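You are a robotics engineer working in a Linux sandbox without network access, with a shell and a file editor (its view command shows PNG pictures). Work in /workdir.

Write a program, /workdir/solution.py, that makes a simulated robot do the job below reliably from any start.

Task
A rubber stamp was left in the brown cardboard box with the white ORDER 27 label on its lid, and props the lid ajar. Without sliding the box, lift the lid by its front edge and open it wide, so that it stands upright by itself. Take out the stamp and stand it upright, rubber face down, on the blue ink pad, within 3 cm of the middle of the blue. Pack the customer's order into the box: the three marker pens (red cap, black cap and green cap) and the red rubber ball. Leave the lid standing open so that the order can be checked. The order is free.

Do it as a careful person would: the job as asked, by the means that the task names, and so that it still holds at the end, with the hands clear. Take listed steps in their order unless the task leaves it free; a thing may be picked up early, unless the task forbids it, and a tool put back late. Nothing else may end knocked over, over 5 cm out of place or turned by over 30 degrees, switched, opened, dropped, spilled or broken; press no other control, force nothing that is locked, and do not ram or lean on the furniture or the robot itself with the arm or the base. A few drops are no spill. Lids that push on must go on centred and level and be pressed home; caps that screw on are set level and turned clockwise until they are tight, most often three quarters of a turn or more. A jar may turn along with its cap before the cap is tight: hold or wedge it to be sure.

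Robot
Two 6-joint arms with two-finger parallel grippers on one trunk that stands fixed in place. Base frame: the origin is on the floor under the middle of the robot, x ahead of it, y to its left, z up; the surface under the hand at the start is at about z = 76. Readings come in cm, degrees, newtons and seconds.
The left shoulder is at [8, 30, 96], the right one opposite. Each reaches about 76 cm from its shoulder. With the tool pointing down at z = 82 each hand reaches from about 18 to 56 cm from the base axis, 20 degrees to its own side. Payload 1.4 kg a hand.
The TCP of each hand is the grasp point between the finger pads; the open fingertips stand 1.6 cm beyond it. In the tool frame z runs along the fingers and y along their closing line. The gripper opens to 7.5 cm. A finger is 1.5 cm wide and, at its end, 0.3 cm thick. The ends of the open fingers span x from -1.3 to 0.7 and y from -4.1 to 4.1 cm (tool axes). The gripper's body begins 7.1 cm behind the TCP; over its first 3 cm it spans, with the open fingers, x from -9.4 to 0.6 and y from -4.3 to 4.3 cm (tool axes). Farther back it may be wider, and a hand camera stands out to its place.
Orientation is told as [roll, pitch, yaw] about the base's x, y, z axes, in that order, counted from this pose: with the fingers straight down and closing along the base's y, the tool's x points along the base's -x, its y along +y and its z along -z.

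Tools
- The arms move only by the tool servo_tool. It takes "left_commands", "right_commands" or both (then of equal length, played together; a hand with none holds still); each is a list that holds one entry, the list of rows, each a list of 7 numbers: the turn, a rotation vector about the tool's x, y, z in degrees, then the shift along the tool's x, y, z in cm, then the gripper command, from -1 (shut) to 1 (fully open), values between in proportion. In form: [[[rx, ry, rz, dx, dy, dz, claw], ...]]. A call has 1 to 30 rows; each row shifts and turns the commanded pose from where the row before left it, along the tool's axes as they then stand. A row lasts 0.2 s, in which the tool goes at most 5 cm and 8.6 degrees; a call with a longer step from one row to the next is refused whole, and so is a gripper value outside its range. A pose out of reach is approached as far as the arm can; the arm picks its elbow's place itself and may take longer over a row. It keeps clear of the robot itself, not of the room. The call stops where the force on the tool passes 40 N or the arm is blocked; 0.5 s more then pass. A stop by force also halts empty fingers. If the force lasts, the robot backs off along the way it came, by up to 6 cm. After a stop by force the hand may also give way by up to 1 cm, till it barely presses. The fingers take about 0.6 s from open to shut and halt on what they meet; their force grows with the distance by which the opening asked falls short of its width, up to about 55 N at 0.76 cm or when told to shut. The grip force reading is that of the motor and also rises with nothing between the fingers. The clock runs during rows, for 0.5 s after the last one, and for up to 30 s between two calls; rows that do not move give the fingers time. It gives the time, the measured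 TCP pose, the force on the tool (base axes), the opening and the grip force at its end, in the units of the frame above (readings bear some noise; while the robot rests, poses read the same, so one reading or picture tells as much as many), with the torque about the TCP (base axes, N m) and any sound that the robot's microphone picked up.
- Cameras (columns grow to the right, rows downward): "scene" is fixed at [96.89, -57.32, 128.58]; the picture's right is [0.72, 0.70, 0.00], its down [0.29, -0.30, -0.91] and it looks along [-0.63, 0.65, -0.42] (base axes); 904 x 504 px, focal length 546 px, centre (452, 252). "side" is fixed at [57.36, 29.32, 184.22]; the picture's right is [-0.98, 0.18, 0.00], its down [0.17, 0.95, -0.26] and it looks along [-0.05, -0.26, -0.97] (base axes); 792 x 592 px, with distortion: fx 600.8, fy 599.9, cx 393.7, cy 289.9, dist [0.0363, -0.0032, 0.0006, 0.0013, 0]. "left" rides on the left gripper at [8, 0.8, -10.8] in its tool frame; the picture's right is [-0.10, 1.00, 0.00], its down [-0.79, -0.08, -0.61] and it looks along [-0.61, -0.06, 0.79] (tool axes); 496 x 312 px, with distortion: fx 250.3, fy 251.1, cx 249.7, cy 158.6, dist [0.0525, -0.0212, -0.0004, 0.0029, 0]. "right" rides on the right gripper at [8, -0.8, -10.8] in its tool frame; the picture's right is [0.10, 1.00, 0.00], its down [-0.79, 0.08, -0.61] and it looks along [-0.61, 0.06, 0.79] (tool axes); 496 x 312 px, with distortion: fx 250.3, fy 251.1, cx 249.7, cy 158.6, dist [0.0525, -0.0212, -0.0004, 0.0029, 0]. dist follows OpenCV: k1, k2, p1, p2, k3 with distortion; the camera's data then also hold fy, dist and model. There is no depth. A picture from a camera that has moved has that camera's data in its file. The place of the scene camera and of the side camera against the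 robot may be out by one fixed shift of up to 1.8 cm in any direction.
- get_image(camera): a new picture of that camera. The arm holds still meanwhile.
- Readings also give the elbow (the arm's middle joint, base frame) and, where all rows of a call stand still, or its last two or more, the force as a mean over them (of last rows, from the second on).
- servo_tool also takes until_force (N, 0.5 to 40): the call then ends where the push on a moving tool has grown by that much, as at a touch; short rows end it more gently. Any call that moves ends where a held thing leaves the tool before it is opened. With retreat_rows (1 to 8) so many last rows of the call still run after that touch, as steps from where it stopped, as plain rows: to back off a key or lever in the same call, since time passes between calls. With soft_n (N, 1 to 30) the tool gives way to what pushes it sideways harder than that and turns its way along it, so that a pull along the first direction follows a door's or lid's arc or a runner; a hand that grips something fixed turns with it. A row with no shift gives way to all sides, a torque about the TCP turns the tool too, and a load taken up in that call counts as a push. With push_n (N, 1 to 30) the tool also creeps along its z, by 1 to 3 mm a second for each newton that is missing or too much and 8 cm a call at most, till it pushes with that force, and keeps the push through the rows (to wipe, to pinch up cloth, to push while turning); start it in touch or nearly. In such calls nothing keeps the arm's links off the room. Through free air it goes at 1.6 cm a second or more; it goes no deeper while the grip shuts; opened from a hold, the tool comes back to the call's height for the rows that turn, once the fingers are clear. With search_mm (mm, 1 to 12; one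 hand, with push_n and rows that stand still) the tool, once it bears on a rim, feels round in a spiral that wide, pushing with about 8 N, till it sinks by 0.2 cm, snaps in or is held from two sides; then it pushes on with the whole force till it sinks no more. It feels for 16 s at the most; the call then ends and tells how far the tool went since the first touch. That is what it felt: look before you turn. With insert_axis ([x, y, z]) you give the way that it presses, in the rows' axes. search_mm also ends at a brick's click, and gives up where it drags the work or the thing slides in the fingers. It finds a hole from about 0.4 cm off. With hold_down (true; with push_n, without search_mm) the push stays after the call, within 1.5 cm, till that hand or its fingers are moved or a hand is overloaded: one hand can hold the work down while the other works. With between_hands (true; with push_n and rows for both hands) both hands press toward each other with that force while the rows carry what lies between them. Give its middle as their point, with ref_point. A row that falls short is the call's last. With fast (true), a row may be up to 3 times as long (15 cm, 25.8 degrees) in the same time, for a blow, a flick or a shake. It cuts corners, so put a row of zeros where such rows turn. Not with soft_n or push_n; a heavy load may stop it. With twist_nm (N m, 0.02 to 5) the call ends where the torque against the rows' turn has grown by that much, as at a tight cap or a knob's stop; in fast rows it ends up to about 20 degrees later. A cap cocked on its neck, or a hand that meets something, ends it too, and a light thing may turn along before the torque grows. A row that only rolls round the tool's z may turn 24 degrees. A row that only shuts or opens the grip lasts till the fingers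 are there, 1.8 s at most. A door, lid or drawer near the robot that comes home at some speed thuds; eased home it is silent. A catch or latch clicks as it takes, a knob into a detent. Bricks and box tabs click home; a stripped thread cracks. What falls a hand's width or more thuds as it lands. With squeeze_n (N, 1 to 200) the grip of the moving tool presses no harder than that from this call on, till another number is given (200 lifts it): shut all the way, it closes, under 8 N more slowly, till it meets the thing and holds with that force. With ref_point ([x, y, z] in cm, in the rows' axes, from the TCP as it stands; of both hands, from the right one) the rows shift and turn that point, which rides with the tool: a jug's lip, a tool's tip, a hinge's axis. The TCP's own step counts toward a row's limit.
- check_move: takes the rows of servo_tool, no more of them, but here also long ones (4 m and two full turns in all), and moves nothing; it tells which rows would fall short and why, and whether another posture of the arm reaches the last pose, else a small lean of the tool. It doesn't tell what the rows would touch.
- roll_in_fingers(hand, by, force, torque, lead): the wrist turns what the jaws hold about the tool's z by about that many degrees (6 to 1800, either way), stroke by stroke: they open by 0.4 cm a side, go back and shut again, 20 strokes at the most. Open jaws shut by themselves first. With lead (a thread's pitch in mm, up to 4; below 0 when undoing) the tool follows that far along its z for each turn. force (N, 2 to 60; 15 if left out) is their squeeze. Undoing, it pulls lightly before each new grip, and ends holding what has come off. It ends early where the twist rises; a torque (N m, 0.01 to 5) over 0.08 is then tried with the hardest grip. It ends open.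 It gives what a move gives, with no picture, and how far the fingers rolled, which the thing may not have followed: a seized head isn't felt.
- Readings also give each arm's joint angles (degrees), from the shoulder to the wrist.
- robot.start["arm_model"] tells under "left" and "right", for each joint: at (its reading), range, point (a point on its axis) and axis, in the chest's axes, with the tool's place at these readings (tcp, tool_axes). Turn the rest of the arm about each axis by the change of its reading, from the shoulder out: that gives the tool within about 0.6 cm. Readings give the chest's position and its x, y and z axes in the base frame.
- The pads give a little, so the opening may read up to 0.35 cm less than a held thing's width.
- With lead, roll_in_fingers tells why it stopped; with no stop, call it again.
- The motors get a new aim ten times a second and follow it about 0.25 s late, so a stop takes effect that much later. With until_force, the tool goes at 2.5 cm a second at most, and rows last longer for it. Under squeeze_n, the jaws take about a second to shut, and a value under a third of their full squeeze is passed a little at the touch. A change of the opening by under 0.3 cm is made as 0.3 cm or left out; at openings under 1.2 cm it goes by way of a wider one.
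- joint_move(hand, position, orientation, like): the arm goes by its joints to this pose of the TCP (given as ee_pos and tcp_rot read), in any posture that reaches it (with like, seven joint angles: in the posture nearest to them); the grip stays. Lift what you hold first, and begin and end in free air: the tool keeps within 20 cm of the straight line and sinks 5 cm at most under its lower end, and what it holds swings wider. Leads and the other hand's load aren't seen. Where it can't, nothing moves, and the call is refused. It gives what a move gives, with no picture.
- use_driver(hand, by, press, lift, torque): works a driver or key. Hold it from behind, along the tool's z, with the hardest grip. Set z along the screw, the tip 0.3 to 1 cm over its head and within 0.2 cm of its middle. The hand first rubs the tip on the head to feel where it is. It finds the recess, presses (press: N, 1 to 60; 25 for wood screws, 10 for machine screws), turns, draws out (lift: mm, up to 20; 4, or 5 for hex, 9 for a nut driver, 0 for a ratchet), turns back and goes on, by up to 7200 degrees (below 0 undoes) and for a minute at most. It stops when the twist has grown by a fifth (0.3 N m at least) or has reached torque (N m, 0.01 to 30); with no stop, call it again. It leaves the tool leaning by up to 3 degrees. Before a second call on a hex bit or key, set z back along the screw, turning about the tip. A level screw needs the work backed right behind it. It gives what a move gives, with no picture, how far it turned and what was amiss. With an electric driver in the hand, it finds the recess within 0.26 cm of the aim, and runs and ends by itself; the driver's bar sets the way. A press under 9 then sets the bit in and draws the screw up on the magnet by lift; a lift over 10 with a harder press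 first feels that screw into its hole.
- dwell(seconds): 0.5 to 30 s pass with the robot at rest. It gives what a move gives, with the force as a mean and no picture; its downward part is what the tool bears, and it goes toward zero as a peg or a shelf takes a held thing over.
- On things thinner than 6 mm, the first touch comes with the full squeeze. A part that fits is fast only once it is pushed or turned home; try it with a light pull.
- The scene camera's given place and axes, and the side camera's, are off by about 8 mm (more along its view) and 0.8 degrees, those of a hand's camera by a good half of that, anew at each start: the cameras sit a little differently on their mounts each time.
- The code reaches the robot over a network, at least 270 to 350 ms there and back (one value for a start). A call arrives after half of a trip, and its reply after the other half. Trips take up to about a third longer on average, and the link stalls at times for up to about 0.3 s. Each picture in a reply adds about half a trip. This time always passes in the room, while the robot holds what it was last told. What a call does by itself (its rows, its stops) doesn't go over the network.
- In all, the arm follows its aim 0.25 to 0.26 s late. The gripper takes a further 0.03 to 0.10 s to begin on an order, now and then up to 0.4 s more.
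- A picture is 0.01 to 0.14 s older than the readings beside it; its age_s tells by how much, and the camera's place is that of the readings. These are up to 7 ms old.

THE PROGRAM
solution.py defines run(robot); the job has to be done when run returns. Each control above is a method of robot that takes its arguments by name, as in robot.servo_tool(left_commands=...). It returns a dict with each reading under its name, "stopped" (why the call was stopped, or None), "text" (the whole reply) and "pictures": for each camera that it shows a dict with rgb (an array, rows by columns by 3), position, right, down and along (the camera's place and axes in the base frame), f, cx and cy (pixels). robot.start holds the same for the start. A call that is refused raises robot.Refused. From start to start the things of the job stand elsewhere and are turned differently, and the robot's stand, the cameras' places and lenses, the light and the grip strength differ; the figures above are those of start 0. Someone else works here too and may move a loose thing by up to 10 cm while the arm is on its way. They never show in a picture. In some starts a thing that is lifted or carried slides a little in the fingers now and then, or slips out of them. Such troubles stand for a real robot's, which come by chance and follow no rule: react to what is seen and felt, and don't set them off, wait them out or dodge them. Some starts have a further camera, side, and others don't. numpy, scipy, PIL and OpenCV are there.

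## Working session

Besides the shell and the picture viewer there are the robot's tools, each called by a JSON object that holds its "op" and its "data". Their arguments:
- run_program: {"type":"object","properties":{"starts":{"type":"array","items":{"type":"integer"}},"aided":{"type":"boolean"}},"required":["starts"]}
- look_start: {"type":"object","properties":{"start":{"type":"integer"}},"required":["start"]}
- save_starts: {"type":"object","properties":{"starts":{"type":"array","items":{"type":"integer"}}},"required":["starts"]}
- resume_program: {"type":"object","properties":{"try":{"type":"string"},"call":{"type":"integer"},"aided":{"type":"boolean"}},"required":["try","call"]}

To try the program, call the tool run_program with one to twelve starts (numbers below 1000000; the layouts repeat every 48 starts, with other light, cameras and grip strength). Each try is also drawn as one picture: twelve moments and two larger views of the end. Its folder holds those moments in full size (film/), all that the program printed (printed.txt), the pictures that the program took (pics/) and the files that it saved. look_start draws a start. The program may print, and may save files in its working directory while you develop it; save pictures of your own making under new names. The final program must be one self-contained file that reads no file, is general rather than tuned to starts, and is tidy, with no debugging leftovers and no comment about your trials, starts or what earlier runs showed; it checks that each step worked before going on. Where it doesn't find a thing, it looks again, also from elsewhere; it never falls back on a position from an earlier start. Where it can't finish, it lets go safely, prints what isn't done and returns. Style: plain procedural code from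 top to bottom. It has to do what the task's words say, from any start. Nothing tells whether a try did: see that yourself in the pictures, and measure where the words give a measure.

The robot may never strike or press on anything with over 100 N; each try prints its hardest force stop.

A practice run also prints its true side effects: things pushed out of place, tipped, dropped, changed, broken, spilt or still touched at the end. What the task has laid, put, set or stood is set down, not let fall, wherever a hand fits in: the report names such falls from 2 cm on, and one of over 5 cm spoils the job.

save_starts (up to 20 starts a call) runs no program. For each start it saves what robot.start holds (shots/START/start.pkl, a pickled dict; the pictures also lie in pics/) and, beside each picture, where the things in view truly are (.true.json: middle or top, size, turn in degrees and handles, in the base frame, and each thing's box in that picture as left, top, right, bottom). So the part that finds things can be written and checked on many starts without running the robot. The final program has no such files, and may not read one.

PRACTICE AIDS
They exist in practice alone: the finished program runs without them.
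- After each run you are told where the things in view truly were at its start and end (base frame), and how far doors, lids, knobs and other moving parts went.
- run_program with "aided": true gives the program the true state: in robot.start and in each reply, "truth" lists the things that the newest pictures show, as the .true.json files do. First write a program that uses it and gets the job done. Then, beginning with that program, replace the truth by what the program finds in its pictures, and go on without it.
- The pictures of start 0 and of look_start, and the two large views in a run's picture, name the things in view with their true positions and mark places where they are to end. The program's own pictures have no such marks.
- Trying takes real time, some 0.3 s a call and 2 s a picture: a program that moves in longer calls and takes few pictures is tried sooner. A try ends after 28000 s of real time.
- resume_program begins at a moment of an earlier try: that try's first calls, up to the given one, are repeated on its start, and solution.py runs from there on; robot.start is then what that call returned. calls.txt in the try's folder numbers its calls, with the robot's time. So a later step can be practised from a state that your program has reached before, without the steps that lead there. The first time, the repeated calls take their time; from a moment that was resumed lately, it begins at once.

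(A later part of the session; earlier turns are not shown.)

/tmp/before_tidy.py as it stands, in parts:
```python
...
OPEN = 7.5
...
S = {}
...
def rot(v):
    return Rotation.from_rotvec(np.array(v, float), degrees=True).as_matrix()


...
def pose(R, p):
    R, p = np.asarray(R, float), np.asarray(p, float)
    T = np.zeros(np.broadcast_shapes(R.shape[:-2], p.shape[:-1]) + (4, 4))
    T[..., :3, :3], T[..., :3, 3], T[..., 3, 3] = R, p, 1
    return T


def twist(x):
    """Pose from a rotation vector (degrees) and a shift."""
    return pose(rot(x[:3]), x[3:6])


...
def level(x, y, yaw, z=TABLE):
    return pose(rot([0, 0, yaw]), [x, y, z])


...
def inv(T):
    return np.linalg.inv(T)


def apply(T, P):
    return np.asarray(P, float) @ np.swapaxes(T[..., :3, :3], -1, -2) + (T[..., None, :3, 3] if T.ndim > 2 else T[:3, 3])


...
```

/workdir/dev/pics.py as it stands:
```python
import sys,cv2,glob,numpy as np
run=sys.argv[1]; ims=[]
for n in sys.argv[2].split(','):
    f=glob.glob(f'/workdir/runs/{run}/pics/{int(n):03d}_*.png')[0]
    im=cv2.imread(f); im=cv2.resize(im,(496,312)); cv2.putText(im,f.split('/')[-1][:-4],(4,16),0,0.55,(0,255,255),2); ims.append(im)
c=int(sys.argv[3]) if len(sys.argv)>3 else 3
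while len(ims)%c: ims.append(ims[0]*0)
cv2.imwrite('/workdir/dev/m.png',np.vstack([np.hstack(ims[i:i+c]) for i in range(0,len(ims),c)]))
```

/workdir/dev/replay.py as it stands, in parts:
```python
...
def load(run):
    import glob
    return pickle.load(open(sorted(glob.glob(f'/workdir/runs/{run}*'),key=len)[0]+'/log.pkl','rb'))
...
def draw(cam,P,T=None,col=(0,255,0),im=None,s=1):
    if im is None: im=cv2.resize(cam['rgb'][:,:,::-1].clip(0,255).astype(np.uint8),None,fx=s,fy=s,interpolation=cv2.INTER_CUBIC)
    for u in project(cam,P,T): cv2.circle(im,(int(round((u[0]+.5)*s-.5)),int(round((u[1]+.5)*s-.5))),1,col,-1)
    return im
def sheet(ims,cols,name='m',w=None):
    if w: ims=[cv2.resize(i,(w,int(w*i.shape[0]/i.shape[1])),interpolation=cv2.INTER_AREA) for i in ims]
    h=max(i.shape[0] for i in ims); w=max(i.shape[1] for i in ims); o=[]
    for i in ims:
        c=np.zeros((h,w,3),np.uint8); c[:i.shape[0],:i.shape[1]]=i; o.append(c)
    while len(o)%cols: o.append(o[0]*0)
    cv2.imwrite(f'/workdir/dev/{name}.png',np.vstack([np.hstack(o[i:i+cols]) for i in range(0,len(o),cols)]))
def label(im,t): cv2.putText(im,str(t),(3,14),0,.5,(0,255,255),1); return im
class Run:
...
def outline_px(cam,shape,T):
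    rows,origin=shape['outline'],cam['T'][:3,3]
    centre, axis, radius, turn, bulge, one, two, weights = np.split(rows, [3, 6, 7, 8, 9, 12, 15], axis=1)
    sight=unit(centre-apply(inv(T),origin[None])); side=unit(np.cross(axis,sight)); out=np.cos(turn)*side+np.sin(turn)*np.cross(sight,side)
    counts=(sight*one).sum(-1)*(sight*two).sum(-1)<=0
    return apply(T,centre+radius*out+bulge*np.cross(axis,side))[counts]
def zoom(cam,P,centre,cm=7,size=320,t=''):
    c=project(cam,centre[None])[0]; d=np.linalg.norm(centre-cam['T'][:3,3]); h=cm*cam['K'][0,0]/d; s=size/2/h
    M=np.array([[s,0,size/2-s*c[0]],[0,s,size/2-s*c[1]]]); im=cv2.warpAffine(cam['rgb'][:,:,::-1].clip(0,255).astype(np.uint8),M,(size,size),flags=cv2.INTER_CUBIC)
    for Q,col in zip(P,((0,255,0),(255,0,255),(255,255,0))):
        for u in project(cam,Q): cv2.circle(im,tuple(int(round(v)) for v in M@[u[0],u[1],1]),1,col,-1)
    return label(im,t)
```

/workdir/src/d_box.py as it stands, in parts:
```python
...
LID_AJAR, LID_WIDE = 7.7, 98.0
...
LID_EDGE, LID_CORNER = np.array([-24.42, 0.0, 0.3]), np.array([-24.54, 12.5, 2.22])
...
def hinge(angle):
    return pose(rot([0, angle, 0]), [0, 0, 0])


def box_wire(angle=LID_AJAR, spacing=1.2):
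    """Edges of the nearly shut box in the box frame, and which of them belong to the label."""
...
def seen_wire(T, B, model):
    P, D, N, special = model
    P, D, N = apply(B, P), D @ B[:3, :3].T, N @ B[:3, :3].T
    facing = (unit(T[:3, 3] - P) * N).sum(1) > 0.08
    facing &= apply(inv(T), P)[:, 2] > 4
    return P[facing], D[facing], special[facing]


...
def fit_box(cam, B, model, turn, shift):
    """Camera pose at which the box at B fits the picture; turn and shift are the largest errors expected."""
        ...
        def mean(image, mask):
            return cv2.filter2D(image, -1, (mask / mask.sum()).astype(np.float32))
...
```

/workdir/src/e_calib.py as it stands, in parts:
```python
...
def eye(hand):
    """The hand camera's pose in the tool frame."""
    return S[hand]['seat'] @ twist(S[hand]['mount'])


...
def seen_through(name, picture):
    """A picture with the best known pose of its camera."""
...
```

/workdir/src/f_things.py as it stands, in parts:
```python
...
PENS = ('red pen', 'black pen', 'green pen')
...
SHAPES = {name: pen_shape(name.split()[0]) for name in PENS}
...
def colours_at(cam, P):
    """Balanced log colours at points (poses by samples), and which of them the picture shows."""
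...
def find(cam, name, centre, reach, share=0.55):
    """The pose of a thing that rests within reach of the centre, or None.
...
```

View /workdir/dev/m.png

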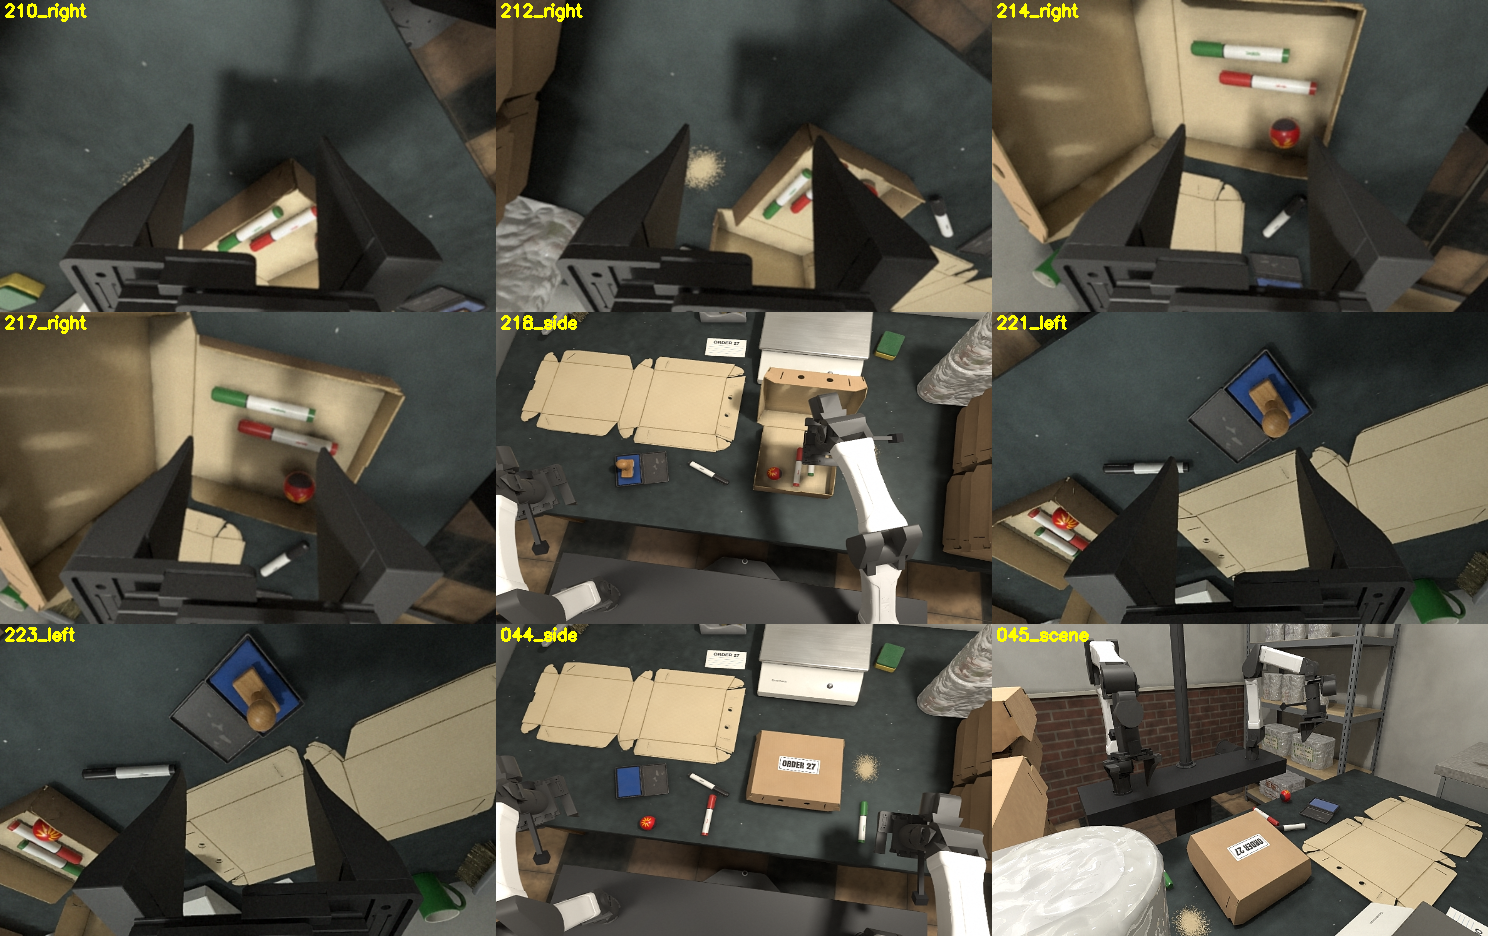

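```bash
cd /workdir; cat dev/lib.py; cat > dev/t30.py <<'E'
exec(open('/workdir/dev/replay.py').read())
import json,glob,sys
R=Run('024_start151'); 
def pic(run,n):
    f=glob.glob(f'/workdir/runs/{run}/pics/{n:03d}_*.png')[0]; p=json.load(open(f[:-3]+'json')); p['rgb']=cv2.imread(f)[:,:,::-1]
    return f.split('_')[-1][:-4],p
def dbg(*a): print('   ',*a)
ks=sorted(R.states)
def cam(n,k):
    R.cam(k); S['reply']=dict(S['reply'],left_width=7.5,right_width=7.5)
    return seen_through(*pic('023_start151',n))
k0=[k for k in ks if R.pics[k][1]=='side'][2]
for n in (44,45):
    c=cam(n,k0); print(n,S['casts'].keys(),{k:np.median(v,0).round(2) for k,v in S['casts'].items()})
    for name in PENS:
        for i in range(3):
            T=find(c,name,apply(S['box'],[-15,10,0]),60,.65)
G=level(41,-30,0,76.9)
ims=[]
for n,P in ((175,G),(178,G),(180,G),(199,0),(201,0),(203,0),(227,0),(229,0),(231,0),(233,0),(235,0)):
    c=cam(n,ks[-1]); print(n); S['things']={}
    P=G if n<190 else level(57,-14.7,0,77.1)
    o=[]
    for name in ('green pen','black pen'):
      for flip in (0,180):
        S['things']={name:P@pose(rot([0,0,flip]),[0,0,0])}
        T=find(c,name,P[:3,3],2.5,.4)
        if T is not None and name=='black pen': o.append(outline_px(c,SHAPES[name],T)); print('      ACCEPTED')
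    L,_=colours_at(c,apply(find(c,'green pen',P[:3,3],5,.4) if find(c,'green pen',P[:3,3],5,.4) is not None else P,SHAPES['green pen']['spots'][1][1])[None]); print((L[0]@np.array([[1, -1, 0], [0, -1, 1], [1, 0, -1], [0, 1, 0]]).T).mean(0))
    ims.append(zoom(c,o,P[:3,3],10,t=n))
sheet(ims,4)
E
python dev/t30.py 2>&1 | cut -c1-200
```

```text
import glob,pickle,json,time
for f in sorted(glob.glob('/workdir/src/*.py')): exec(compile(open(f).read(),f,'exec'))
def truth(s, cam=None):
    out={}
    for c in ([cam] if cam else ['side','scene','left','right']):
        try: j=json.load(open(f'/workdir/shots/{s}/pics/000_{c}.true.json'))
        except FileNotFoundError: continue
        for t in j['things']: out[(t['name'],tuple(t.get('centre',t.get('top'))))]=t
    return list(out.values())
def box_truth(th):
    t=[t for t in th if t['name']=='box lid' and t['now']>3][0]
    return pose(rot([0,0,np.degrees(np.arctan2(-t['axis'][0],t['axis'][1]))]),t['pivot'])
def start(s): return pickle.load(open(f'/workdir/shots/{s}/start.pkl','rb'))
np.set_printoptions(suppress=True,precision=2,linewidth=160)
def dbg(*a): print(*a)
for _h in SIDE: S[_h]={'base':np.zeros(3),'offset':np.zeros(6)}
class Fake:
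    """kinematic stand-in"""
    class Refused(Exception): pass
    def __init__(s,d): s.start=d
44 dict_keys(['scene', 'side', 'left', 'right']) {'scene': array([ 0.01,  0.  , -0.03]), 'side': array([ 0.02,  0.  , -0.04]), 'left': array([-0.01,  0.  , -0.04]), 'right': array([ 0.01,  0.  , -0.04
    find red pen side (array([36.9, 11.9, 76.9]), 0, array([1.7, 1. , 1. , 1. ]))
    find red pen side (array([36.9, 11.9, 76.9]), 0, array([1.7, 1. , 1. , 1. ]))
    find red pen side (array([36.9, 11.8, 76.9]), -1, array([1.7, 1. , 1. , 1. ]))
    find black pen side (array([46.8, 13.8, 76.9]), -116, array([1.67, 1.  , 0.97, 1.  ]))
    find black pen side (array([33. , 11.6, 76.9]), -178, array([1.46, 1.  , 0.85, 0.73]))
    find black pen side (array([46.8, 13.8, 76.9]), -115, array([1.67, 1.  , 0.97, 1.  ]))
    find green pen side (array([ 40.8, -30.1,  76.9]), -1, array([1.7, 1. , 1. , 1. ]))
    find green pen side (array([ 40.8, -30.2,  76.9]), -1, array([1.7, 1. , 1. , 1. ]))
    find green pen side (array([ 40.8, -30.2,  76.9]), 0, array([1.7, 1. , 1. , 1. ]))
45 dict_keys(['scene', 'side', 'left', 'right']) {'scene': array([ 0.01,  0.  , -0.03]), 'side': array([ 0.02,  0.  , -0.04]), 'left': array([-0.01,  0.  , -0.04]), 'right': array([ 0.01,  0.  , -0.04
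    find red pen scene (array([36.6, 12.1, 76.9]), 1, array([1.37, 0.61, 1.  , 0.78]))
    find red pen scene (array([36.5, 12.1, 76.9]), 2, array([1.37, 0.61, 1.  , 0.78]))
    find red pen scene (array([36.6, 12.1, 76.9]), 1, array([1.37, 0.61, 1.  , 0.78]))
    find black pen scene (array([24.2, 53.1, 76.9]), -175, array([1.54, 1.  , 0.84, 1.  ]))
    find black pen scene (array([24.1, 53.4, 76.9]), 180, array([1.54, 1.  , 0.84, 1.  ]))
    find black pen scene (array([24.1, 53.4, 76.9]), 180, array([1.54, 1.  , 0.84, 1.  ]))
    find green pen scene (array([ 41.1, -30.1,  76.9]), -3, array([1.28, 1.  , 0.58, 1.  ]))
    find green pen scene (array([ 41.1, -29.9,  76.9]), -5, array([1.3, 1. , 0.6, 1. ]))
    find green pen scene (array([ 41.1, -29.9,  76.9]), -5, array([1.3, 1. , 0.6, 1. ]))
175
    find green pen right (array([ 40.6, -30.3,  76.9]), 0, array([1.74, 1.  , 1.  , 1.  ]))
    find green pen right (array([ 40.1, -30.3,  76.9]), 178, array([0.91, 1.  , 0.52, 0.4 ]))
    find black pen right (array([ 40.7, -30.4,  76.9]), -1, array([1.38, 1.  , 0.99, 0.  ]))
    find black pen right (array([ 36.6, -30.2,  76.9]), 176, array([1.42, 1.  , 0.88, 0.54]))
      ACCEPTED
    find green pen right (array([ 40.6, -30.3,  76.9]), -1, array([1.7, 1. , 1. , 1. ]))
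    find green pen right (array([ 40.6, -30.3,  76.9]), 0, array([1.7, 1. , 1. , 1. ]))
[-0.49 -0.46 -0.03  5.09]
178
    find green pen right (array([ 40.4, -30.1,  76.9]), -1, array([1.74, 1.  , 1.  , 1.  ]))
    find green pen right (array([ 39.9, -30. ,  76.9]), 180, array([0.91, 1.  , 0.52, 0.4 ]))
    find black pen right (array([ 40.4, -30.1,  76.9]), -2, array([1.38, 1.  , 0.99, 0.  ]))
    find black pen right (array([ 38. , -30.7,  76.9]), -168, array([1.22, 1.  , 0.58, 0.83]))
    find green pen right (array([ 40.4, -30.1,  76.9]), -1, array([1.7, 1. , 1. , 1. ]))
    find green pen right (array([ 40.4, -30.1,  76.9]), -1, array([1.7, 1. , 1. , 1. ]))
[-0.49 -0.46 -0.03  5.23]
180
    find green pen right (array([ 40.4, -30. ,  76.9]), -1, array([1.71, 1.  , 0.97, 0.99]))
    find green pen right (array([ 37.2, -30. ,  76.9]), -179, array([1.11, 1.  , 0.63, 0.4 ]))
    find black pen right (array([ 40.4, -30. ,  76.9]), -1, array([1.39, 1.  , 1.  , 0.  ]))
    find black pen right (array([ 43.6, -32.2,  76.9]), -179, array([1.31, 1.  , 0.77, 0.61]))
      ACCEPTED
    find green pen right (array([ 40.4, -30. ,  76.9]), -1, array([1.66, 1.  , 0.96, 1.  ]))
    find green pen right (array([ 40.4, -30. ,  76.9]), -1, array([1.65, 1.  , 0.96, 0.99]))
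[-0.44 -0.43 -0.02  5.01]
199
    find green pen right (array([ 56.7, -14.9,  77.1]), 1, array([1.74, 1.  , 1.  , 1.  ]))
    find green pen right (array([ 56.2, -14.9,  77.1]), 180, array([1.  , 1.  , 0.61, 0.4 ]))
    find black pen right (array([ 56.7, -14.9,  77.1]), 1, array([1.39, 1.  , 1.  , 0.  ]))
    find black pen right (array([ 57.2, -15.1,  77.1]), -177, array([1.45, 1.  , 0.93, 0.6 ]))
      ACCEPTED
    find green pen right (array([ 56.7, -14.9,  77.1]), 1, array([1.7, 1. , 1. , 1. ]))
    find green pen right (array([ 56.7, -14.9,  77.1]), 1, array([1.7, 1. , 1. , 1. ]))
[-0.52 -0.5  -0.02  4.92]
201
    find green pen right (array([ 56.7, -14.6,  77.1]), 1, array([1.74, 1.  , 1.  , 1.  ]))
    find green pen right (array([ 56.6, -14.4,  77.1]), -179, array([0.78, 1.  , 0.46, 0.2 ]))
    find black pen right (array([ 56.6, -14.5,  77.1]), 2, array([1.39, 1.  , 1.  , 0.  ]))
    find black pen right (array([ 57.1, -14.5,  77.1]), -178, array([1.12, 1.  , 0.87, 0.  ]))
    find green pen right (array([ 56.7, -14.6,  77.1]), 1, array([1.7, 1. , 1. , 1. ]))
    find green pen right (array([ 56.7, -14.6,  77.1]), 1, array([1.7, 1. , 1. , 1. ]))
[-0.52 -0.5  -0.02  4.8 ]
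203
    find green pen right (array([ 56.8, -14.9,  77.1]), 1, array([1.74, 1.  , 1.  , 1.  ]))
    find green pen right (array([ 56.8, -15.2,  77.1]), -178, array([0.84, 1.  , 0.52, 0.2 ]))
    find black pen right (array([ 56.8, -14.9,  77.1]), 1, array([1.39, 1.  , 1.  , 0.  ]))
    find black pen right (array([ 57. , -15.1,  77.1]), -178, array([1.4, 1. , 0.8, 0.6]))
      ACCEPTED
    find green pen right (array([ 56.9, -14.9,  77.1]), 0, array([1.7, 1. , 1. , 1. ]))
    find green pen right (array([ 56.8, -15.1,  77.1]), 1, array([1.7, 1. , 1. , 1. ]))
[-0.32 -0.46  0.14  4.06]
227
    find green pen right (array([ 56.8, -14.7,  77.1]), 1, array([1.74, 1.  , 1.  , 1.  ]))
    find green pen right (array([ 56.6, -14.7,  77.1]), -179, array([0.86, 1.  , 0.54, 0.2 ]))
    find black pen right (array([ 56.8, -14.7,  77.1]), 1, array([1.39, 1.  , 1.  , 0.  ]))
    find black pen right (array([ 57.5, -14.7,  77.1]), -179, array([1.24, 1.  , 0.99, 0.  ]))
    find green pen right (array([ 56.8, -14.7,  77.1]), 1, array([1.7, 1. , 1. , 1. ]))
    find green pen right (array([ 56.9, -14.7,  77.1]), 1, array([1.7, 1. , 1. , 1. ]))
[-0.45 -0.43 -0.02  5.02]
229
    find green pen right (array([ 56.9, -15. ,  77.1]), 1, array([1.74, 1.  , 1.  , 1.  ]))
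    find green pen right (array([ 56.7, -14.9,  77.1]), -179, array([0.88, 1.  , 0.56, 0.2 ]))
    find black pen right (array([ 56.9, -14.9,  77.1]), 1, array([1.39, 1.  , 1.  , 0.  ]))
    find black pen right (array([ 57.5, -15. ,  77.1]), -180, array([1.23, 1.  , 0.98, 0.  ]))
    find green pen right (array([ 56.9, -15. ,  77.1]), 1, array([1.7, 1. , 1. , 1. ]))
    find green pen right (array([ 56.9, -15. ,  77.1]), 1, array([1.7, 1. , 1. , 1. ]))
[-0.41 -0.39 -0.02  5.02]
231
    find green pen right (array([ 56.7, -14.6,  77.1]), 1, array([1.74, 1.  , 1.  , 1.  ]))
    find green pen right (array([ 56.5, -14.6,  77.1]), -177, array([0.85, 1.  , 0.53, 0.2 ]))
    find black pen right (array([ 56.7, -14.6,  77.1]), 0, array([1.39, 1.  , 1.  , 0.  ]))
    find black pen right (array([ 57.3, -14.6,  77.1]), 177, array([1.27, 1.  , 0.91, 0.32]))
    find green pen right (array([ 56.7, -14.6,  77.1]), 1, array([1.7, 1. , 1. , 1. ]))
    find green pen right (array([ 56.7, -14.6,  77.1]), 1, array([1.7, 1. , 1. , 1. ]))
[-0.49 -0.47 -0.02  4.76]
233
    find green pen right (array([ 56.7, -15.1,  77.1]), 1, array([1.74, 1.  , 1.  , 1.  ]))
    find green pen right (array([ 56.6, -15. ,  77.1]), 179, array([0.99, 1.  , 0.67, 0.2 ]))
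    find black pen right (array([ 56.7, -15.1,  77.1]), 1, array([1.39, 1.  , 1.  , 0.  ]))
    find black pen right (array([ 56.8, -15.1,  77.1]), -179, array([1.28, 1.  , 0.97, 0.16]))
    find green pen right (array([ 56.7, -15.1,  77.1]), 1, array([1.7, 1. , 1. , 1. ]))
    find green pen right (array([ 56.7, -15.1,  77.1]), 1, array([1.7, 1. , 1. , 1. ]))
[-0.53 -0.51 -0.02  4.87]
235
    find green pen right (array([ 56.5, -14.7,  77.1]), 1, array([1.74, 1.  , 1.  , 1.  ]))
    find green pen right (array([ 56.3, -14.8,  77.1]), -180, array([1.  , 1.  , 0.68, 0.2 ]))
    find black pen right (array([ 56.6, -14.7,  77.1]), 2, array([1.39, 1.  , 1.  , 0.  ]))
    find black pen right (array([ 57.1, -14.8,  77.1]), -176, array([1.47, 1.  , 0.93, 0.6 ]))
      ACCEPTED
    find green pen right (array([ 56.6, -14.7,  77.1]), 2, array([1.7, 1. , 1. , 1. ]))
    find green pen right (array([ 56.6, -14.7,  77.1]), 2, array([1.7, 1. , 1. , 1. ]))
[-0.48 -0.48 -0.01  4.66]
```

```bash
cd /workdir; ls runs/023_start152/pics/*.png | sed 's/.*\///;s/.png//' | tr '\n' ' ' | cut -c1-900; echo; sed -n 28,75p runs/023_start152/calls.txt | tr '\n' ';'; grep -n -A12 'hook' runs/024_start152/out.txt | cut -c1-170 | head -40; cat src/d_box.py | sed -n 1,45p
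```

```text
000_left 000_right 000_scene 000_side 001_scene 002_side 008_left 010_left 013_left 016_left 018_left 021_left 025_right 028_right 030_right 033_right 036_right 038_right 041_scene 042_side 045_side 046_scene 050_right 055_right 062_right 071_side 072_scene 074_right 078_right 081_right 084_right 095_right 096_scene 097_side 109_right 110_scene 111_side 114_left 118_right 120_right 126_left 128_left 130_left 135_left 139_left 140_side 150_left 152_left 156_left 159_left 163_left 167_left 168_side 177_left 179_left 182_right 185_right 187_right 191_right 193_right 196_right 201_right 203_right 204_side 214_right 218_left 221_left 223_left 229_left 231_left 232_side 241_right 243_right 246_right 249_right 254_right 256_right 257_side 266_right 267_side 271_left 273_left 276_right 279_right 280_scene 281_side 

28 69.3 s servo_tool;29 69.7 s get_image;30 75.9 s servo_tool;31 76.2 s get_image;32 78.7 s get_image;33 82.1 s servo_tool;34 82.5 s get_image;35 89.3 s get_image;36 91.4 s servo_tool;37 97.5 s servo_tool;38 97.8 s get_image;39 101.2 s servo_tool;40 102.5 s servo_tool;41 103.5 s servo_tool;42 103.9 s get_image;43 106.8 s servo_tool;44 108.1 s servo_tool;45 109.1 s servo_tool;46 110.2 s servo_tool;47 114.0 s servo_tool;48 114.4 s get_image;49 117.0 s servo_tool;50 118.9 s dwell;51 120.7 s dwell;52 122.1 s dwell;53 123.4 s dwell;54 128.9 s servo_tool;55 129.3 s get_image;56 131.7 s get_image;57 137.9 s servo_tool;58 138.3 s get_image;59 141.9 s servo_tool;60 148.0 s servo_tool;61 148.3 s get_image;62 152.0 s servo_tool;63 152.5 s get_image;64 155.1 s servo_tool;65 158.9 s servo_tool;66 159.3 s get_image;67 165.3 s servo_tool;68 168.3 s servo_tool;69 171.4 s servo_tool;70 174.3 s dwell;71 178.8 s servo_tool;72 183.0 s servo_tool;73 186.6 s servo_tool;74 186.9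 s get_image;75 187.4 s get_image;22:[35 79s] hook right (-7.5 0 72 -90) (-7.5 0 94 -90) 90.0
23-[38 94s] close ((67) (0.75) ([ 0.16 -0.02 0.2  0.24 0.   0.15]))
24-[41 99s] close ((74) (0.8) ([-0.05 0.48 0.19 0.13 0.11 0.  ]))
25-[44 106s] risen 19.5
26-[54 134s] lid 79.0
27-[54 134s] nudge ('right' -8.5 0 88) 14 8.2
28-[66 170s] lid 95.5
29-[69 180s] find pad left (([44.5 48.1 77.4]) 26 ([1.74 1.   1.   1.  ]))
30-[69 180s] find ball left (([49.1 31.3 78.2]) -4 ([1.81 0.79 1.   1.  ]))
31-[72 189s] find stamp right (([63.8 -5.1 82.4]) 87 ([1.69 1.   0.99 1.  ]))
32-[74 193s] find stamp right (([64.  -5.4 82.4]) 89 ([1.72 1.   1.   0.95]))
33-[75 200s] plan stamp left pad 10.36 6.0 tilt 65.3
34-[77 214s] find stamp left (([63.9 -5.4 82.4]) 91 ([1.72 1.   1.   0.95]))
# ---------------------------------------------------------------- the box and its lid
# Box frame: origin in the middle of the hinge, x from the front to the back, z up.

LID_AJAR, LID_WIDE = 7.7, 98.0
LID_TOP, LID_FRONT, LID_BACK, LID_HALF, LID_SKIRT = 6.22, -23.74, -0.62, 11.52, 12.95
LID_EDGE, LID_CORNER = np.array([-24.42, 0.0, 0.3]), np.array([-24.54, 12.5, 2.22])
LABEL_MIDDLE, LABEL_HALF = np.array([-12.16, 0.0, LID_TOP]), (2.53, 5.53)
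TRAY_FRONT, TRAY_HALF, TRAY_WALL = -23.4, 10.45, 5.7


def hinge(angle):
    return pose(rot([0, angle, 0]), [0, 0, 0])


def box_wire(angle=LID_AJAR, spacing=1.2):
    """Edges of the nearly shut box in the box frame, and which of them belong to the label."""
    x, (a, b) = LABEL_MIDDLE[0], LABEL_HALF
    label = [s for k in (-1, 1) for s in (([x - a + 0.4, k * b, LID_TOP], [x + a - 0.4, k * b, LID_TOP], UP),
                                          ([x + k * a, 0.4 - b, LID_TOP], [x + k * a, b - 0.4, LID_TOP], UP))]
    ahead = [-1, 0, 0.1]
    lid = [([LID_FRONT, -11, LID_TOP], [LID_FRONT, 11, LID_TOP], [-0.6, 0, 1]),
           ([LID_BACK, -11, LID_TOP - 0.05], [LID_BACK, 11, LID_TOP - 0.05], UP),
           (LID_EDGE - [0, 9.3, 0], LID_EDGE + [0, 9.3, 0], ahead)]
    tray = [([TRAY_FRONT, -10, 0], [TRAY_FRONT, 10, 0], [-1, 0, -0.45])]
    for k in (-1, 1):
        corner = LID_CORNER * [1, k, 1]
        lid += [([LID_FRONT + 0.5, k * LID_HALF, LID_TOP], [LID_BACK - 0.5, k * LID_HALF, LID_TOP], [0, 0.4 * k, 1]),
                ([-20, k * LID_SKIRT, 0.41], [-6, k * LID_SKIRT, 0.41], [0, k, 0.25]),
                (LID_EDGE + [0, k * 9.6, 0], corner, ahead), ([-21.7, k * LID_SKIRT, 0.41], corner, [0, k, 0.2])]
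        turns = np.linspace(0, 2 * np.pi, int(9.6 / spacing) + 1)[:, None]
        hole = [-24.03, k * 3.51, 3.69] + 0.73 * (np.cos(turns) * [0.11, 0, 0.99] + np.sin(turns) * [0, 1, 0])
        lid += [(p, q, [-1, 0, -0.2]) for p, q in zip(hole, hole[1:])]
    parts, H = [wire(label, spacing / 1.5), wire(lid, spacing), wire(tray, spacing)], hinge(angle)[:3, :3]
    P, D, N = (np.vstack([parts[0][i] @ H.T, parts[1][i] @ H.T, parts[2][i]]) for i in range(3))
    return P, D, N, np.arange(len(P)) < len(parts[0][0])


def seen_wire(T, B, model):
    P, D, N, special = model
    P, D, N = apply(B, P), D @ B[:3, :3].T, N @ B[:3, :3].T
    facing = (unit(T[:3, 3] - P) * N).sum(1) > 0.08
    facing &= apply(inv(T), P)[:, 2] > 4
    return P[facing], D[facing], special[facing]
```

```bash
cd /workdir; python dev/pics.py 023_start152 50,55,62,78,81,84,45,71,72; python - <<'E'
import cv2,numpy as np
m=cv2.imread('/workdir/dev/m.png')
E
grep -h 'close\|risen\|hook' runs/021_start*/out.txt | cut -c1-120 | head -60; cat src/b_move.py | sed -n 1,140p
```

```text
[34 69s] hook right (0 0 76 -90) (0 0 82 -90) 98.0
[37 88s] close ((131) (0.83) ([-0.04 0.7  0.   0.05 -0.04 0.34]))
[39 92s] close ((123) (0.79) ([0.2  0.74 0.23 0.03 0.05 0.26]))
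[42 98s] risen 19.5
[69 184s] closed 3.0 35.1 tips 4.72
[92 249s] closed 4.14 17.7 tips 0.66
[118 315s] closed 1.59 27.3 tips 0.28
[158 417s] closed 1.56 25.9 tips 0.34
[186 476s] closed 1.59 26.8 tips -0.07
[35 76s] hook right (0 0 76 -90) (0 0 88 -90) 98.0
[38 93s] close ((140) (0.86) ([-0.12 0.65 -0.02 0.13 -0.26 0.29]))
[42 99s] close ((133) (0.83) ([-0.05 0.59 -0.07 0.08 -0.21 0.31]))
[45 106s] risen 19.5
[80 219s] closed 2.97 33.1 tips 5.08
[105 292s] closed 4.09 18.3 tips 0.67
[132 362s] closed 1.57 26.0 tips 0.23
[162 436s] closed 1.68 26.3 tips 0.17
[189 501s] closed 1.57 26.5 tips -0.16
[37 84s] hook right (0 0 76 90) (0 0 88 90) 98.0
[40 101s] close ((135) (0.87) ([ 0.11 -0.09 -0.4  -0.35 -0.24 -0.05]))
[42 105s] close ((125) (0.82) ([-0.1  -0.11 -0.52 -0.36 -0.18 -0.1 ]))
[45 112s] risen 19.0
[73 201s] closed 2.99 36.5 tips 5.11
[100 273s] closed 4.13 17.8 tips 0.96
[127 348s] closed 1.58 30.7 tips -0.01
[154 430s] closed 1.57 30.9 tips 0.22
[178 485s] closed 1.68 30.8 tips -0.11
[35 76s] hook right (0 0 76 90) (0 0 88 90) 98.0
[38 92s] close ((139) (0.86) ([-0.24 -0.16 -0.5  -0.08 -0.18 0.32]))
[42 98s] close ((127) (0.79) ([-0.05 0.14 -0.56 -0.13 -0.04 0.45]))
[48 108s] risen 20.5
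[84 217s] closed 2.99 35.3 tips 5.29
[112 295s] closed 4.11 16.8 tips 0.9
[138 365s] closed 1.56 26.7 tips 0.1
[176 459s] closed 1.6 28.2 tips 0.1
[199 511s] closed 1.56 26.6 tips -0.07
[36 79s] hook right (0 0 76 90) (0 0 82 90) 98.0
[39 97s] close ((142) (0.87) ([-0.23 -0.21 -0.38 -0.   -0.31 0.06]))
[41 100s] close ((127) (0.81) ([-0.13 0.04 -0.51 -0.09 -0.11 0.15]))
[44 107s] risen 20.0
[72 195s] closed 3.0 38.8 tips 4.99
[99 268s] closed 4.08 17.2 tips 0.56
[125 340s] closed 1.59 27.3 tips 0.19
[154 423s] closed 1.57 28.3 tips 0.35
[180 478s] closed 1.57 28.7 tips -0.14
[35 75s] hook right (0 0 76 90) (0 10 94 90) 98.0
[38 92s] close ((138) (0.88) ([-0.18 -0.28 -0.13 -0.09 -0.25 0.03]))
[41 96s] close ((118) (0.77) ([ 0.17 -0.07 -0.19 -0.15 -0.31 0.03]))
[44 103s] risen 19.5
[80 215s] closed 2.98 37.1 tips 5.26
[109 288s] closed 4.11 18.1 tips 1.17
[137 359s] closed 1.58 26.6 tips -0.18
[163 441s] closed 1.58 27.5 tips -0.03
[186 495s] closed 1.56 27.8 tips -0.01
[35 74s] hook right (0 0 76 -90) (0 0 82 -90) 98.0
[38 91s] close ((140) (0.88) ([-0.09 0.6  -0.11 -0.2  -0.62 0.1 ]))
[41 96s] close ((125) (0.8) ([ 0.14 0.6  0.12 -0.23 -0.52 0.16]))
[44 102s] risen 21.0
[71 186s] closed 2.99 36.0 tips 5.03
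[96 255s] closed 4.12 18.0 tips 0.79
# ---------------------------------------------------------------- moving the arms
# Plans use true poses. The readings differ from them by joint offsets and a shift of the arm's base,
# which are measured with the hand cameras.

def call(tool, **arguments):
    try:
        return getattr(S['robot'], tool)(**arguments)
    except S['robot'].Refused as refusal:
        raise Trouble('the robot refused a call: %s' % refusal)


def wait(seconds):
    S['reply'] = call('dwell', seconds=seconds)


def read_tool(reply, hand):
    R = Rotation.from_euler('xyz', reply[hand + '_tcp_rot'], degrees=True).as_matrix() @ np.diag([-1.0, 1.0, -1.0])
    return pose(R, reply[hand + '_ee_pos'] + S[hand]['base'])


def read_joints(hand):
    return joints(hand, read_tool(S['reply'], hand))


def where(hand):
    return tool_at(hand, read_joints(hand) + S[hand]['offset'])


def width(hand):
    return S['reply'][hand + '_width']


def rebase(hand, lean=None):
    """Take up the commanded pose afresh from the readings."""
    arm = S[hand]
    if lean is not None:
        arm['lean'] = np.full(6, lean)
    arm['goal'] = read_joints(hand)
    arm['aim'] = arm['goal'] + FRICTION_LAG * arm['lean']


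def follow(hand, path, opening=None, **options):
    """Take the tool through true poses, one to a row, leading each joint by its friction; returns why it stopped."""
    arm = S[hand]
    if opening is not None:
        arm['opening'] = opening
    claw = float(np.clip(2 * arm['opening'] / OPEN - 1, -1, 1))
    steps, lean, last, aim = [], arm['lean'], arm['goal'], tool_at(hand, arm['aim'])
    for q in joints(hand, np.asarray(path)) - arm['offset']:
        lean, last = np.clip(lean + (q - last) / 0.2, -1, 1), q
        for T in line(aim, tool_at(hand, q + FRICTION_LAG * lean), 4.5, 8.0):
            steps.append(([float(v) for v in untwist(inv(aim) @ T)] + [claw], joints(hand, T), lean, q))
            aim = T
    for first in range(0, len(steps), 30):
        chunk = steps[first:first + 30]
        S['reply'] = call('servo_tool', **{hand + '_commands': [[s[0] for s in chunk]]}, **options)
        _, arm['aim'], arm['lean'], arm['goal'] = chunk[-1]
        miss = untwist(inv(tool_at(hand, arm['goal'])) @ read_tool(S['reply'], hand))
        short = 'out of reach' in S['reply']['text']
        if S['reply']['stopped'] or max(np.linalg.norm(miss[3:]), np.linalg.norm(miss[:3]) / 2) > (2.5 if short else 5):
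            rebase(hand, 0.0)
            return S['reply']['stopped'] or 'fell short'
    if short:
        rebase(hand)
    return None


def eased(A, B, step, turn):
    """The straight way from A to B with a gentle start and end."""
    n = len(line(A, B, step / 1.5, turn / 1.5))
    t = (np.arange(1, n + 1) / n)[:, None]
    t = t * t * (3 - 2 * t)
    return pose(A[:3, :3] @ rot(t * rotvec(A[:3, :3].T @ B[:3, :3])), A[:3, 3] + t * (B[:3, 3] - A[:3, 3]))


def aimed(hand):
    return tool_at(hand, S[hand]['goal'] + S[hand]['offset'])


def glide(hand, goal, step=1.2, **options):
    """Move the tool in a straight line, as nearly as the joints allow."""
    path, offset = eased(aimed(hand), goal, step, 4.0), S[hand]['offset']
    within = tool_at(hand, np.clip(joints(hand, path) - offset, JOINT_LOW - [0, 0, 6, 0, 0, 0], JOINT_HIGH) + offset)
    if np.linalg.norm((within - path)[:, :3, 3], axis=1).max() > 1.2:
        raise Trouble('a pose is out of reach of the %s arm' % hand)
    return follow(hand, within, **options)


def settle(hand, goal, within, tries):
    """Correct what friction has left until the tool is at the goal; within may differ between the base's axes."""
    for _ in range(tries):
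        T = where(hand)
        if np.linalg.norm((T - goal)[:3, 3] / within) < 1 and np.linalg.norm(untwist(inv(goal) @ T)[:3]) < 2:
            break
        rebase(hand)
        glide(hand, goal, 0.8)


def set_fingers(hand, opening, **options):
    S[hand]['opening'] = opening
    row = [0.0] * 6 + [float(np.clip(2 * opening / OPEN - 1, -1, 1))]
    S['reply'] = call('servo_tool', **{hand + '_commands': [[row] * 2]}, **options)


# ---------------------------------------------------------------- keeping clear

def gripper_balls(hand, opening):
    """The gripper and its camera as balls (x, y, z, radius) in the tool frame, the two fingertips first."""
    w = opening / 2
    sections = ((0.3, -1.2, 0.5), (-0.9, -2.0, 0.8), (-2.2, -3.0, 1.2), (-3.6, -4.0, 1.7), (-5.2, -5.5, 2.3))
    balls = [(0.2, k * (w + 0.1), 1.3, 0.35) for k in (-1, 1)]
    for k in (-1, 1):
        for z, far, thick in sections:
            r = max(thick / 2, 0.35)
            balls += [(x, k * (w + thick / 2), z, r) for x in np.linspace(0.7 - r, far + r, int(1.2 - far / 1.3) + 1)]
        balls += [(x, k * (w + 1.3), -6.9, 1.2) for x in (-0.4, -2.4, -4.4, -6.4, -8.4)]
    balls += [(x, y, -8.2, 1.9) for x in (-1.0, -4.4, -7.8) for y in (-3.2, 0, 3.2)]
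    balls += [(-4.4, 0, -12.0, 3.8), (8.4, 0.8 * SIDE[hand], -11.3, 2.1), (5, 0, -13, 1.4), (2, 0, -14, 1.4)]
    return np.array(balls)


def body_balls(hand, T, opening):
    """Centres and radii of balls that cover the gripper, the wrist and the forearm at tool poses T."""
    balls = gripper_balls(hand, opening)
    elbow, joint, centre = np.moveaxis(arm_points(hand, joints(hand, T)), -2, 0)
    normal = unit(np.cross(UP, centre - arm_root(hand)))
    motor = centre + 5.5 * unit(np.cross(centre - joint, normal))
    arm = [centre, motor, joint] + [joint + (elbow - joint) * t for t in (0.25, 0.5, 0.75, 1)]
    return np.concatenate([apply(T, balls[:, :3]), np.stack(arm, -2)], -2), np.r_[balls[:, 3], [4.3] * len(arm)]


def block(T, middle, half, rounding=0.0):
    return inv(T @ pose(np.eye(3), middle)), np.array(half, float), rounding


def gap_to(blocks, P, radii):
    """Least distance from balls to blocks."""
    gap = np.full(P.shape[:-2], 99.0)
    for T, half, rounding in blocks:
        d = np.abs(P.reshape(-1, 3) @ T[:3, :3].T + T[:3, 3]) - half
```

View /workdir/dev/m.png

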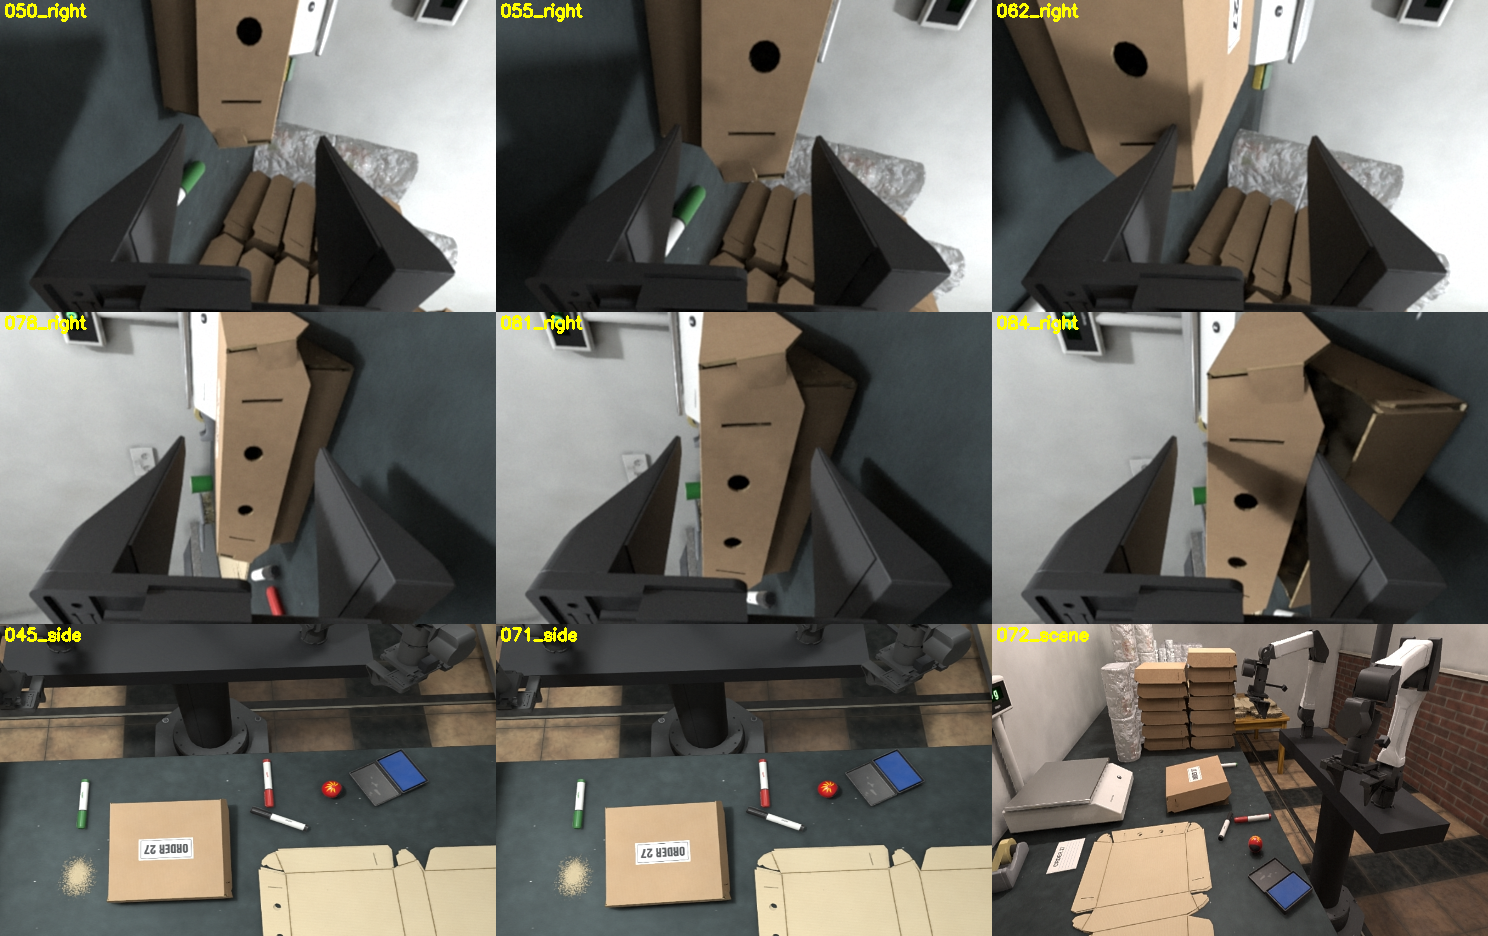

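```bash
cd /workdir; sed -n 45,100p src/d_box.py; cat > dev/t31.py <<'E'
exec(open('/workdir/dev/replay.py').read())
import json,glob,sys
R=Run('024_start152'); 
def pic(run,n):
    f=glob.glob(f'/workdir/runs/{run}/pics/{n:03d}_*.png')[0]; p=json.load(open(f[:-3]+'json')); p['rgb']=cv2.imread(f)[:,:,::-1]
    return f.split('_')[-1][:-4],p
ims=[]
def show(c,t):
    fit=fit_box(c,S['box'],box_wire(LID_AJAR,.4),.7,1.2)
    tool=fit['T']@inv(eye('right')); k=-np.sign(tool[2,1])
    tip=apply(inv(S['box'])@tool,[0,k*OPEN/2,1.6]); tip0=apply(inv(S['box'])@c['T']@inv(eye('right')),[0,k*OPEN/2,1.6])
    e=apply(hinge(LID_AJAR),LID_EDGE)
    C=np.linalg.inv(fit['info']/3+1e-3*np.eye(6)); J=np.array([(apply(inv(S['box'])@fit['T']@twist(d*1e-3)@inv(eye('right')),[0,k*OPEN/2,1.6])-tip)*1e3 for d in np.eye(6)]).T
    print(t,fit['count'],round(fit['share'],2),'tip-edge',tip-e,'kinematic',tip0-e,'sd',np.sqrt(np.diag(J@C@J.T)))
    P=seen_wire(fit['T'],S['box'],box_wire(LID_AJAR,.4))[0]
    ims.append(label(draw(c,P,fit['T'],s=1.5),t))
for n in (38,41): show(R.cam(n),n)
for n in (50,55):
    R.cam(41); show(seen_through(*pic('023_start152',n)),n)
sheet(ims,2)
for n in range(36,45):
    o=R.L[n-1]
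    if o[0]=='servo_tool': print(n,o[2]['right_ee_pos'],o[2]['right_tcp_rot'],o[2]['right_wrist_force'],o[2]['right_joint angles'] if 'right_joint angles' in o[2] else '')
E
python dev/t31.py
```

```text
def align(cam, B, model, turn, shift):
    """Coarse search for the camera pose that lays the model's edges on those of the picture."""
    grey = cv2.GaussianBlur(np.log(cam['rgb'][..., 0] + 25), (0, 0), 1.5)
    gx, gy = (cv2.Sobel(grey, cv2.CV_32F, i, 1 - i) / 8 for i in (1, 0))
    P, D, _ = seen_wire(cam['T'], B, model)
    f, distance = cam['K'][0, 0], np.linalg.norm(P.mean(0) - cam['T'][:3, 3])
    span = 2 * int(min(24, f * (np.radians(turn) + shift / distance) / 2 + 1))
    moves = np.stack(np.meshgrid(*[np.arange(-span, span + 1, 2)] * 2), -1).reshape(-1, 1, 2)
    best = (-np.inf, None)
    for roll, ahead in itertools.product(np.arange(-int(turn / 1.5), int(turn / 1.5) + 1) * 1.5, (-0.5, 0, 0.5)):
        T = cam['T'] @ twist(np.array([0, 0, roll, 0, 0, ahead * shift]))
        uv = project(cam, P, T)
        d = unit(project(cam, P + 0.1 * D, T) - uv)
        Q = np.round(uv + moves).astype(int)
        u, v = Q[..., 0].clip(0, grey.shape[1] - 1), Q[..., 1].clip(0, grey.shape[0] - 1)
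        across = np.minimum(np.abs(gx[v, u] * d[:, 1] - gy[v, u] * d[:, 0]), 0.04)
        along = np.minimum(np.abs(gx[v, u] * d[:, 0] + gy[v, u] * d[:, 1]), 0.04)
        score = ((across - 0.5 * along) * in_view(cam, Q)).sum(1)
        if score.max() > best[0]:
            best = (score.max(), uv + moves[score.argmax()])
    ok = in_view(cam, best[1])
    if ok.sum() < 10:
        return np.zeros(6)
    return solve(lambda x: (project(cam, P[ok], cam['T'] @ twist(x)) - best[1][ok]).ravel() / 6,
                 np.zeros(6), [turn / 2] * 3 + [shift / 2] * 3, 3, 3)[0]


def fit_box(cam, B, model, turn, shift):
    """Camera pose at which the box at B fits the picture; turn and shift are the largest errors expected."""
    x = align(cam, B, model, turn, shift)
    warm = 2 * (cam['rgb'][..., 0] - cam['rgb'][..., 2])
    for reach in (5, 4, 3, 2, 1.5):
        T = cam['T'] @ twist(x)
        P, D, special = seen_wire(T, B, model)
        shown = in_view(cam, project(cam, P, T))
        if shown.sum() < 20:
            return None
        P, D, special = P[shown], D[shown], special[shown]
        ok, hit, normal = match_edges(cam, cam['rgb'], T, P, D, reach)
        if special.any():
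            ok[special], hit[special], _ = match_edges(cam, warm, T, P[special], D[special], reach)
        x, r, H = solve(lambda x: ((project(cam, P, cam['T'] @ twist(x)) - hit) * normal).sum(1) * ok / 0.8,
                        x, [turn / 2] * 3 + [shift / 2] * 3, reach / 2.5, 2)
    good = ok & (np.abs(r) < 1.1)
    return {'T': cam['T'] @ twist(x), 'info': H, 'count': good.sum(), 'share': good.mean()}


def label_spots(cam):
    """Places and turns of pale patches of the label's size on brown card, best first."""
    cell, spots = 0.4, []
    rgb, valid, P = top_view(cam, TABLE + 7.8, (55, 0), 72, cell)
    warm, grey = (warmth(rgb) * valid).astype(np.float32), np.log(rgb.mean(-1) + 20)
    busy = np.abs(grey - cv2.GaussianBlur(grey, (0, 0), 3))
    u, v = np.mgrid[-28:29, -28:29] * cell
    for yaw in np.radians(np.arange(-90, 90, 10)):
38 67 0.75 tip-edge [-4.9  -7.77  1.91] kinematic [-5.12 -7.75  1.73] sd [0.11 0.11 0.08]
41 74 0.8 tip-edge [-1.73 -7.93 -0.29] kinematic [-1.77 -7.84 -0.55] sd [0.04 0.05 0.04]
50 72 0.81 tip-edge [-4.9  -7.87  1.82] kinematic [-5.13 -7.78  1.65] sd [0.09 0.11 0.08]
55 79 0.83 tip-edge [-1.9  -7.49 -0.27] kinematic [-1.79 -7.65 -0.44] sd [0.04 0.06 0.04]
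36 [30.12, -32.11, 97.31] [-1.6, -10.3, -1.9] [0.6, 0.8, -1.3] [-3.8, -6.6, 0.0, 111.5, 64.7, 91.3, -1.9]
37 [47.14, -12.61, 85.64] [71.5, 1.3, -92.1] [0.5, 0.0, 4.5] [28.1, 33.0, 0.0, 148.7, -70.5, 118.0, 101.7]
39 [50.76, -12.38, 83.91] [72.6, 2.1, -91.8] [-2.4, -0.1, 2.8] [25.2, 41.4, 0.0, 140.2, -72.4, 115.1, 100.6]
40 [50.42, -12.63, 83.33] [71.9, 1.3, -92.7] [-0.4, -1.1, 2.1] [25.6, 41.8, 0.0, 140.6, -72.2, 116.4, 100.7]
42 [52.92, -12.32, 82.76] [71.8, 1.7, -92.0] [-1.3, -0.6, 1.0] [23.8, 44.7, 0.0, 134.5, -69.1, 113.9, 100.2]
43 [54.61, -12.21, 88.34] [71.7, 2.0, -92.0] [-1.2, -0.1, -4.0] [22.8, 33.1, 0.0, 132.1, -55.3, 112.9, 100.2]
```

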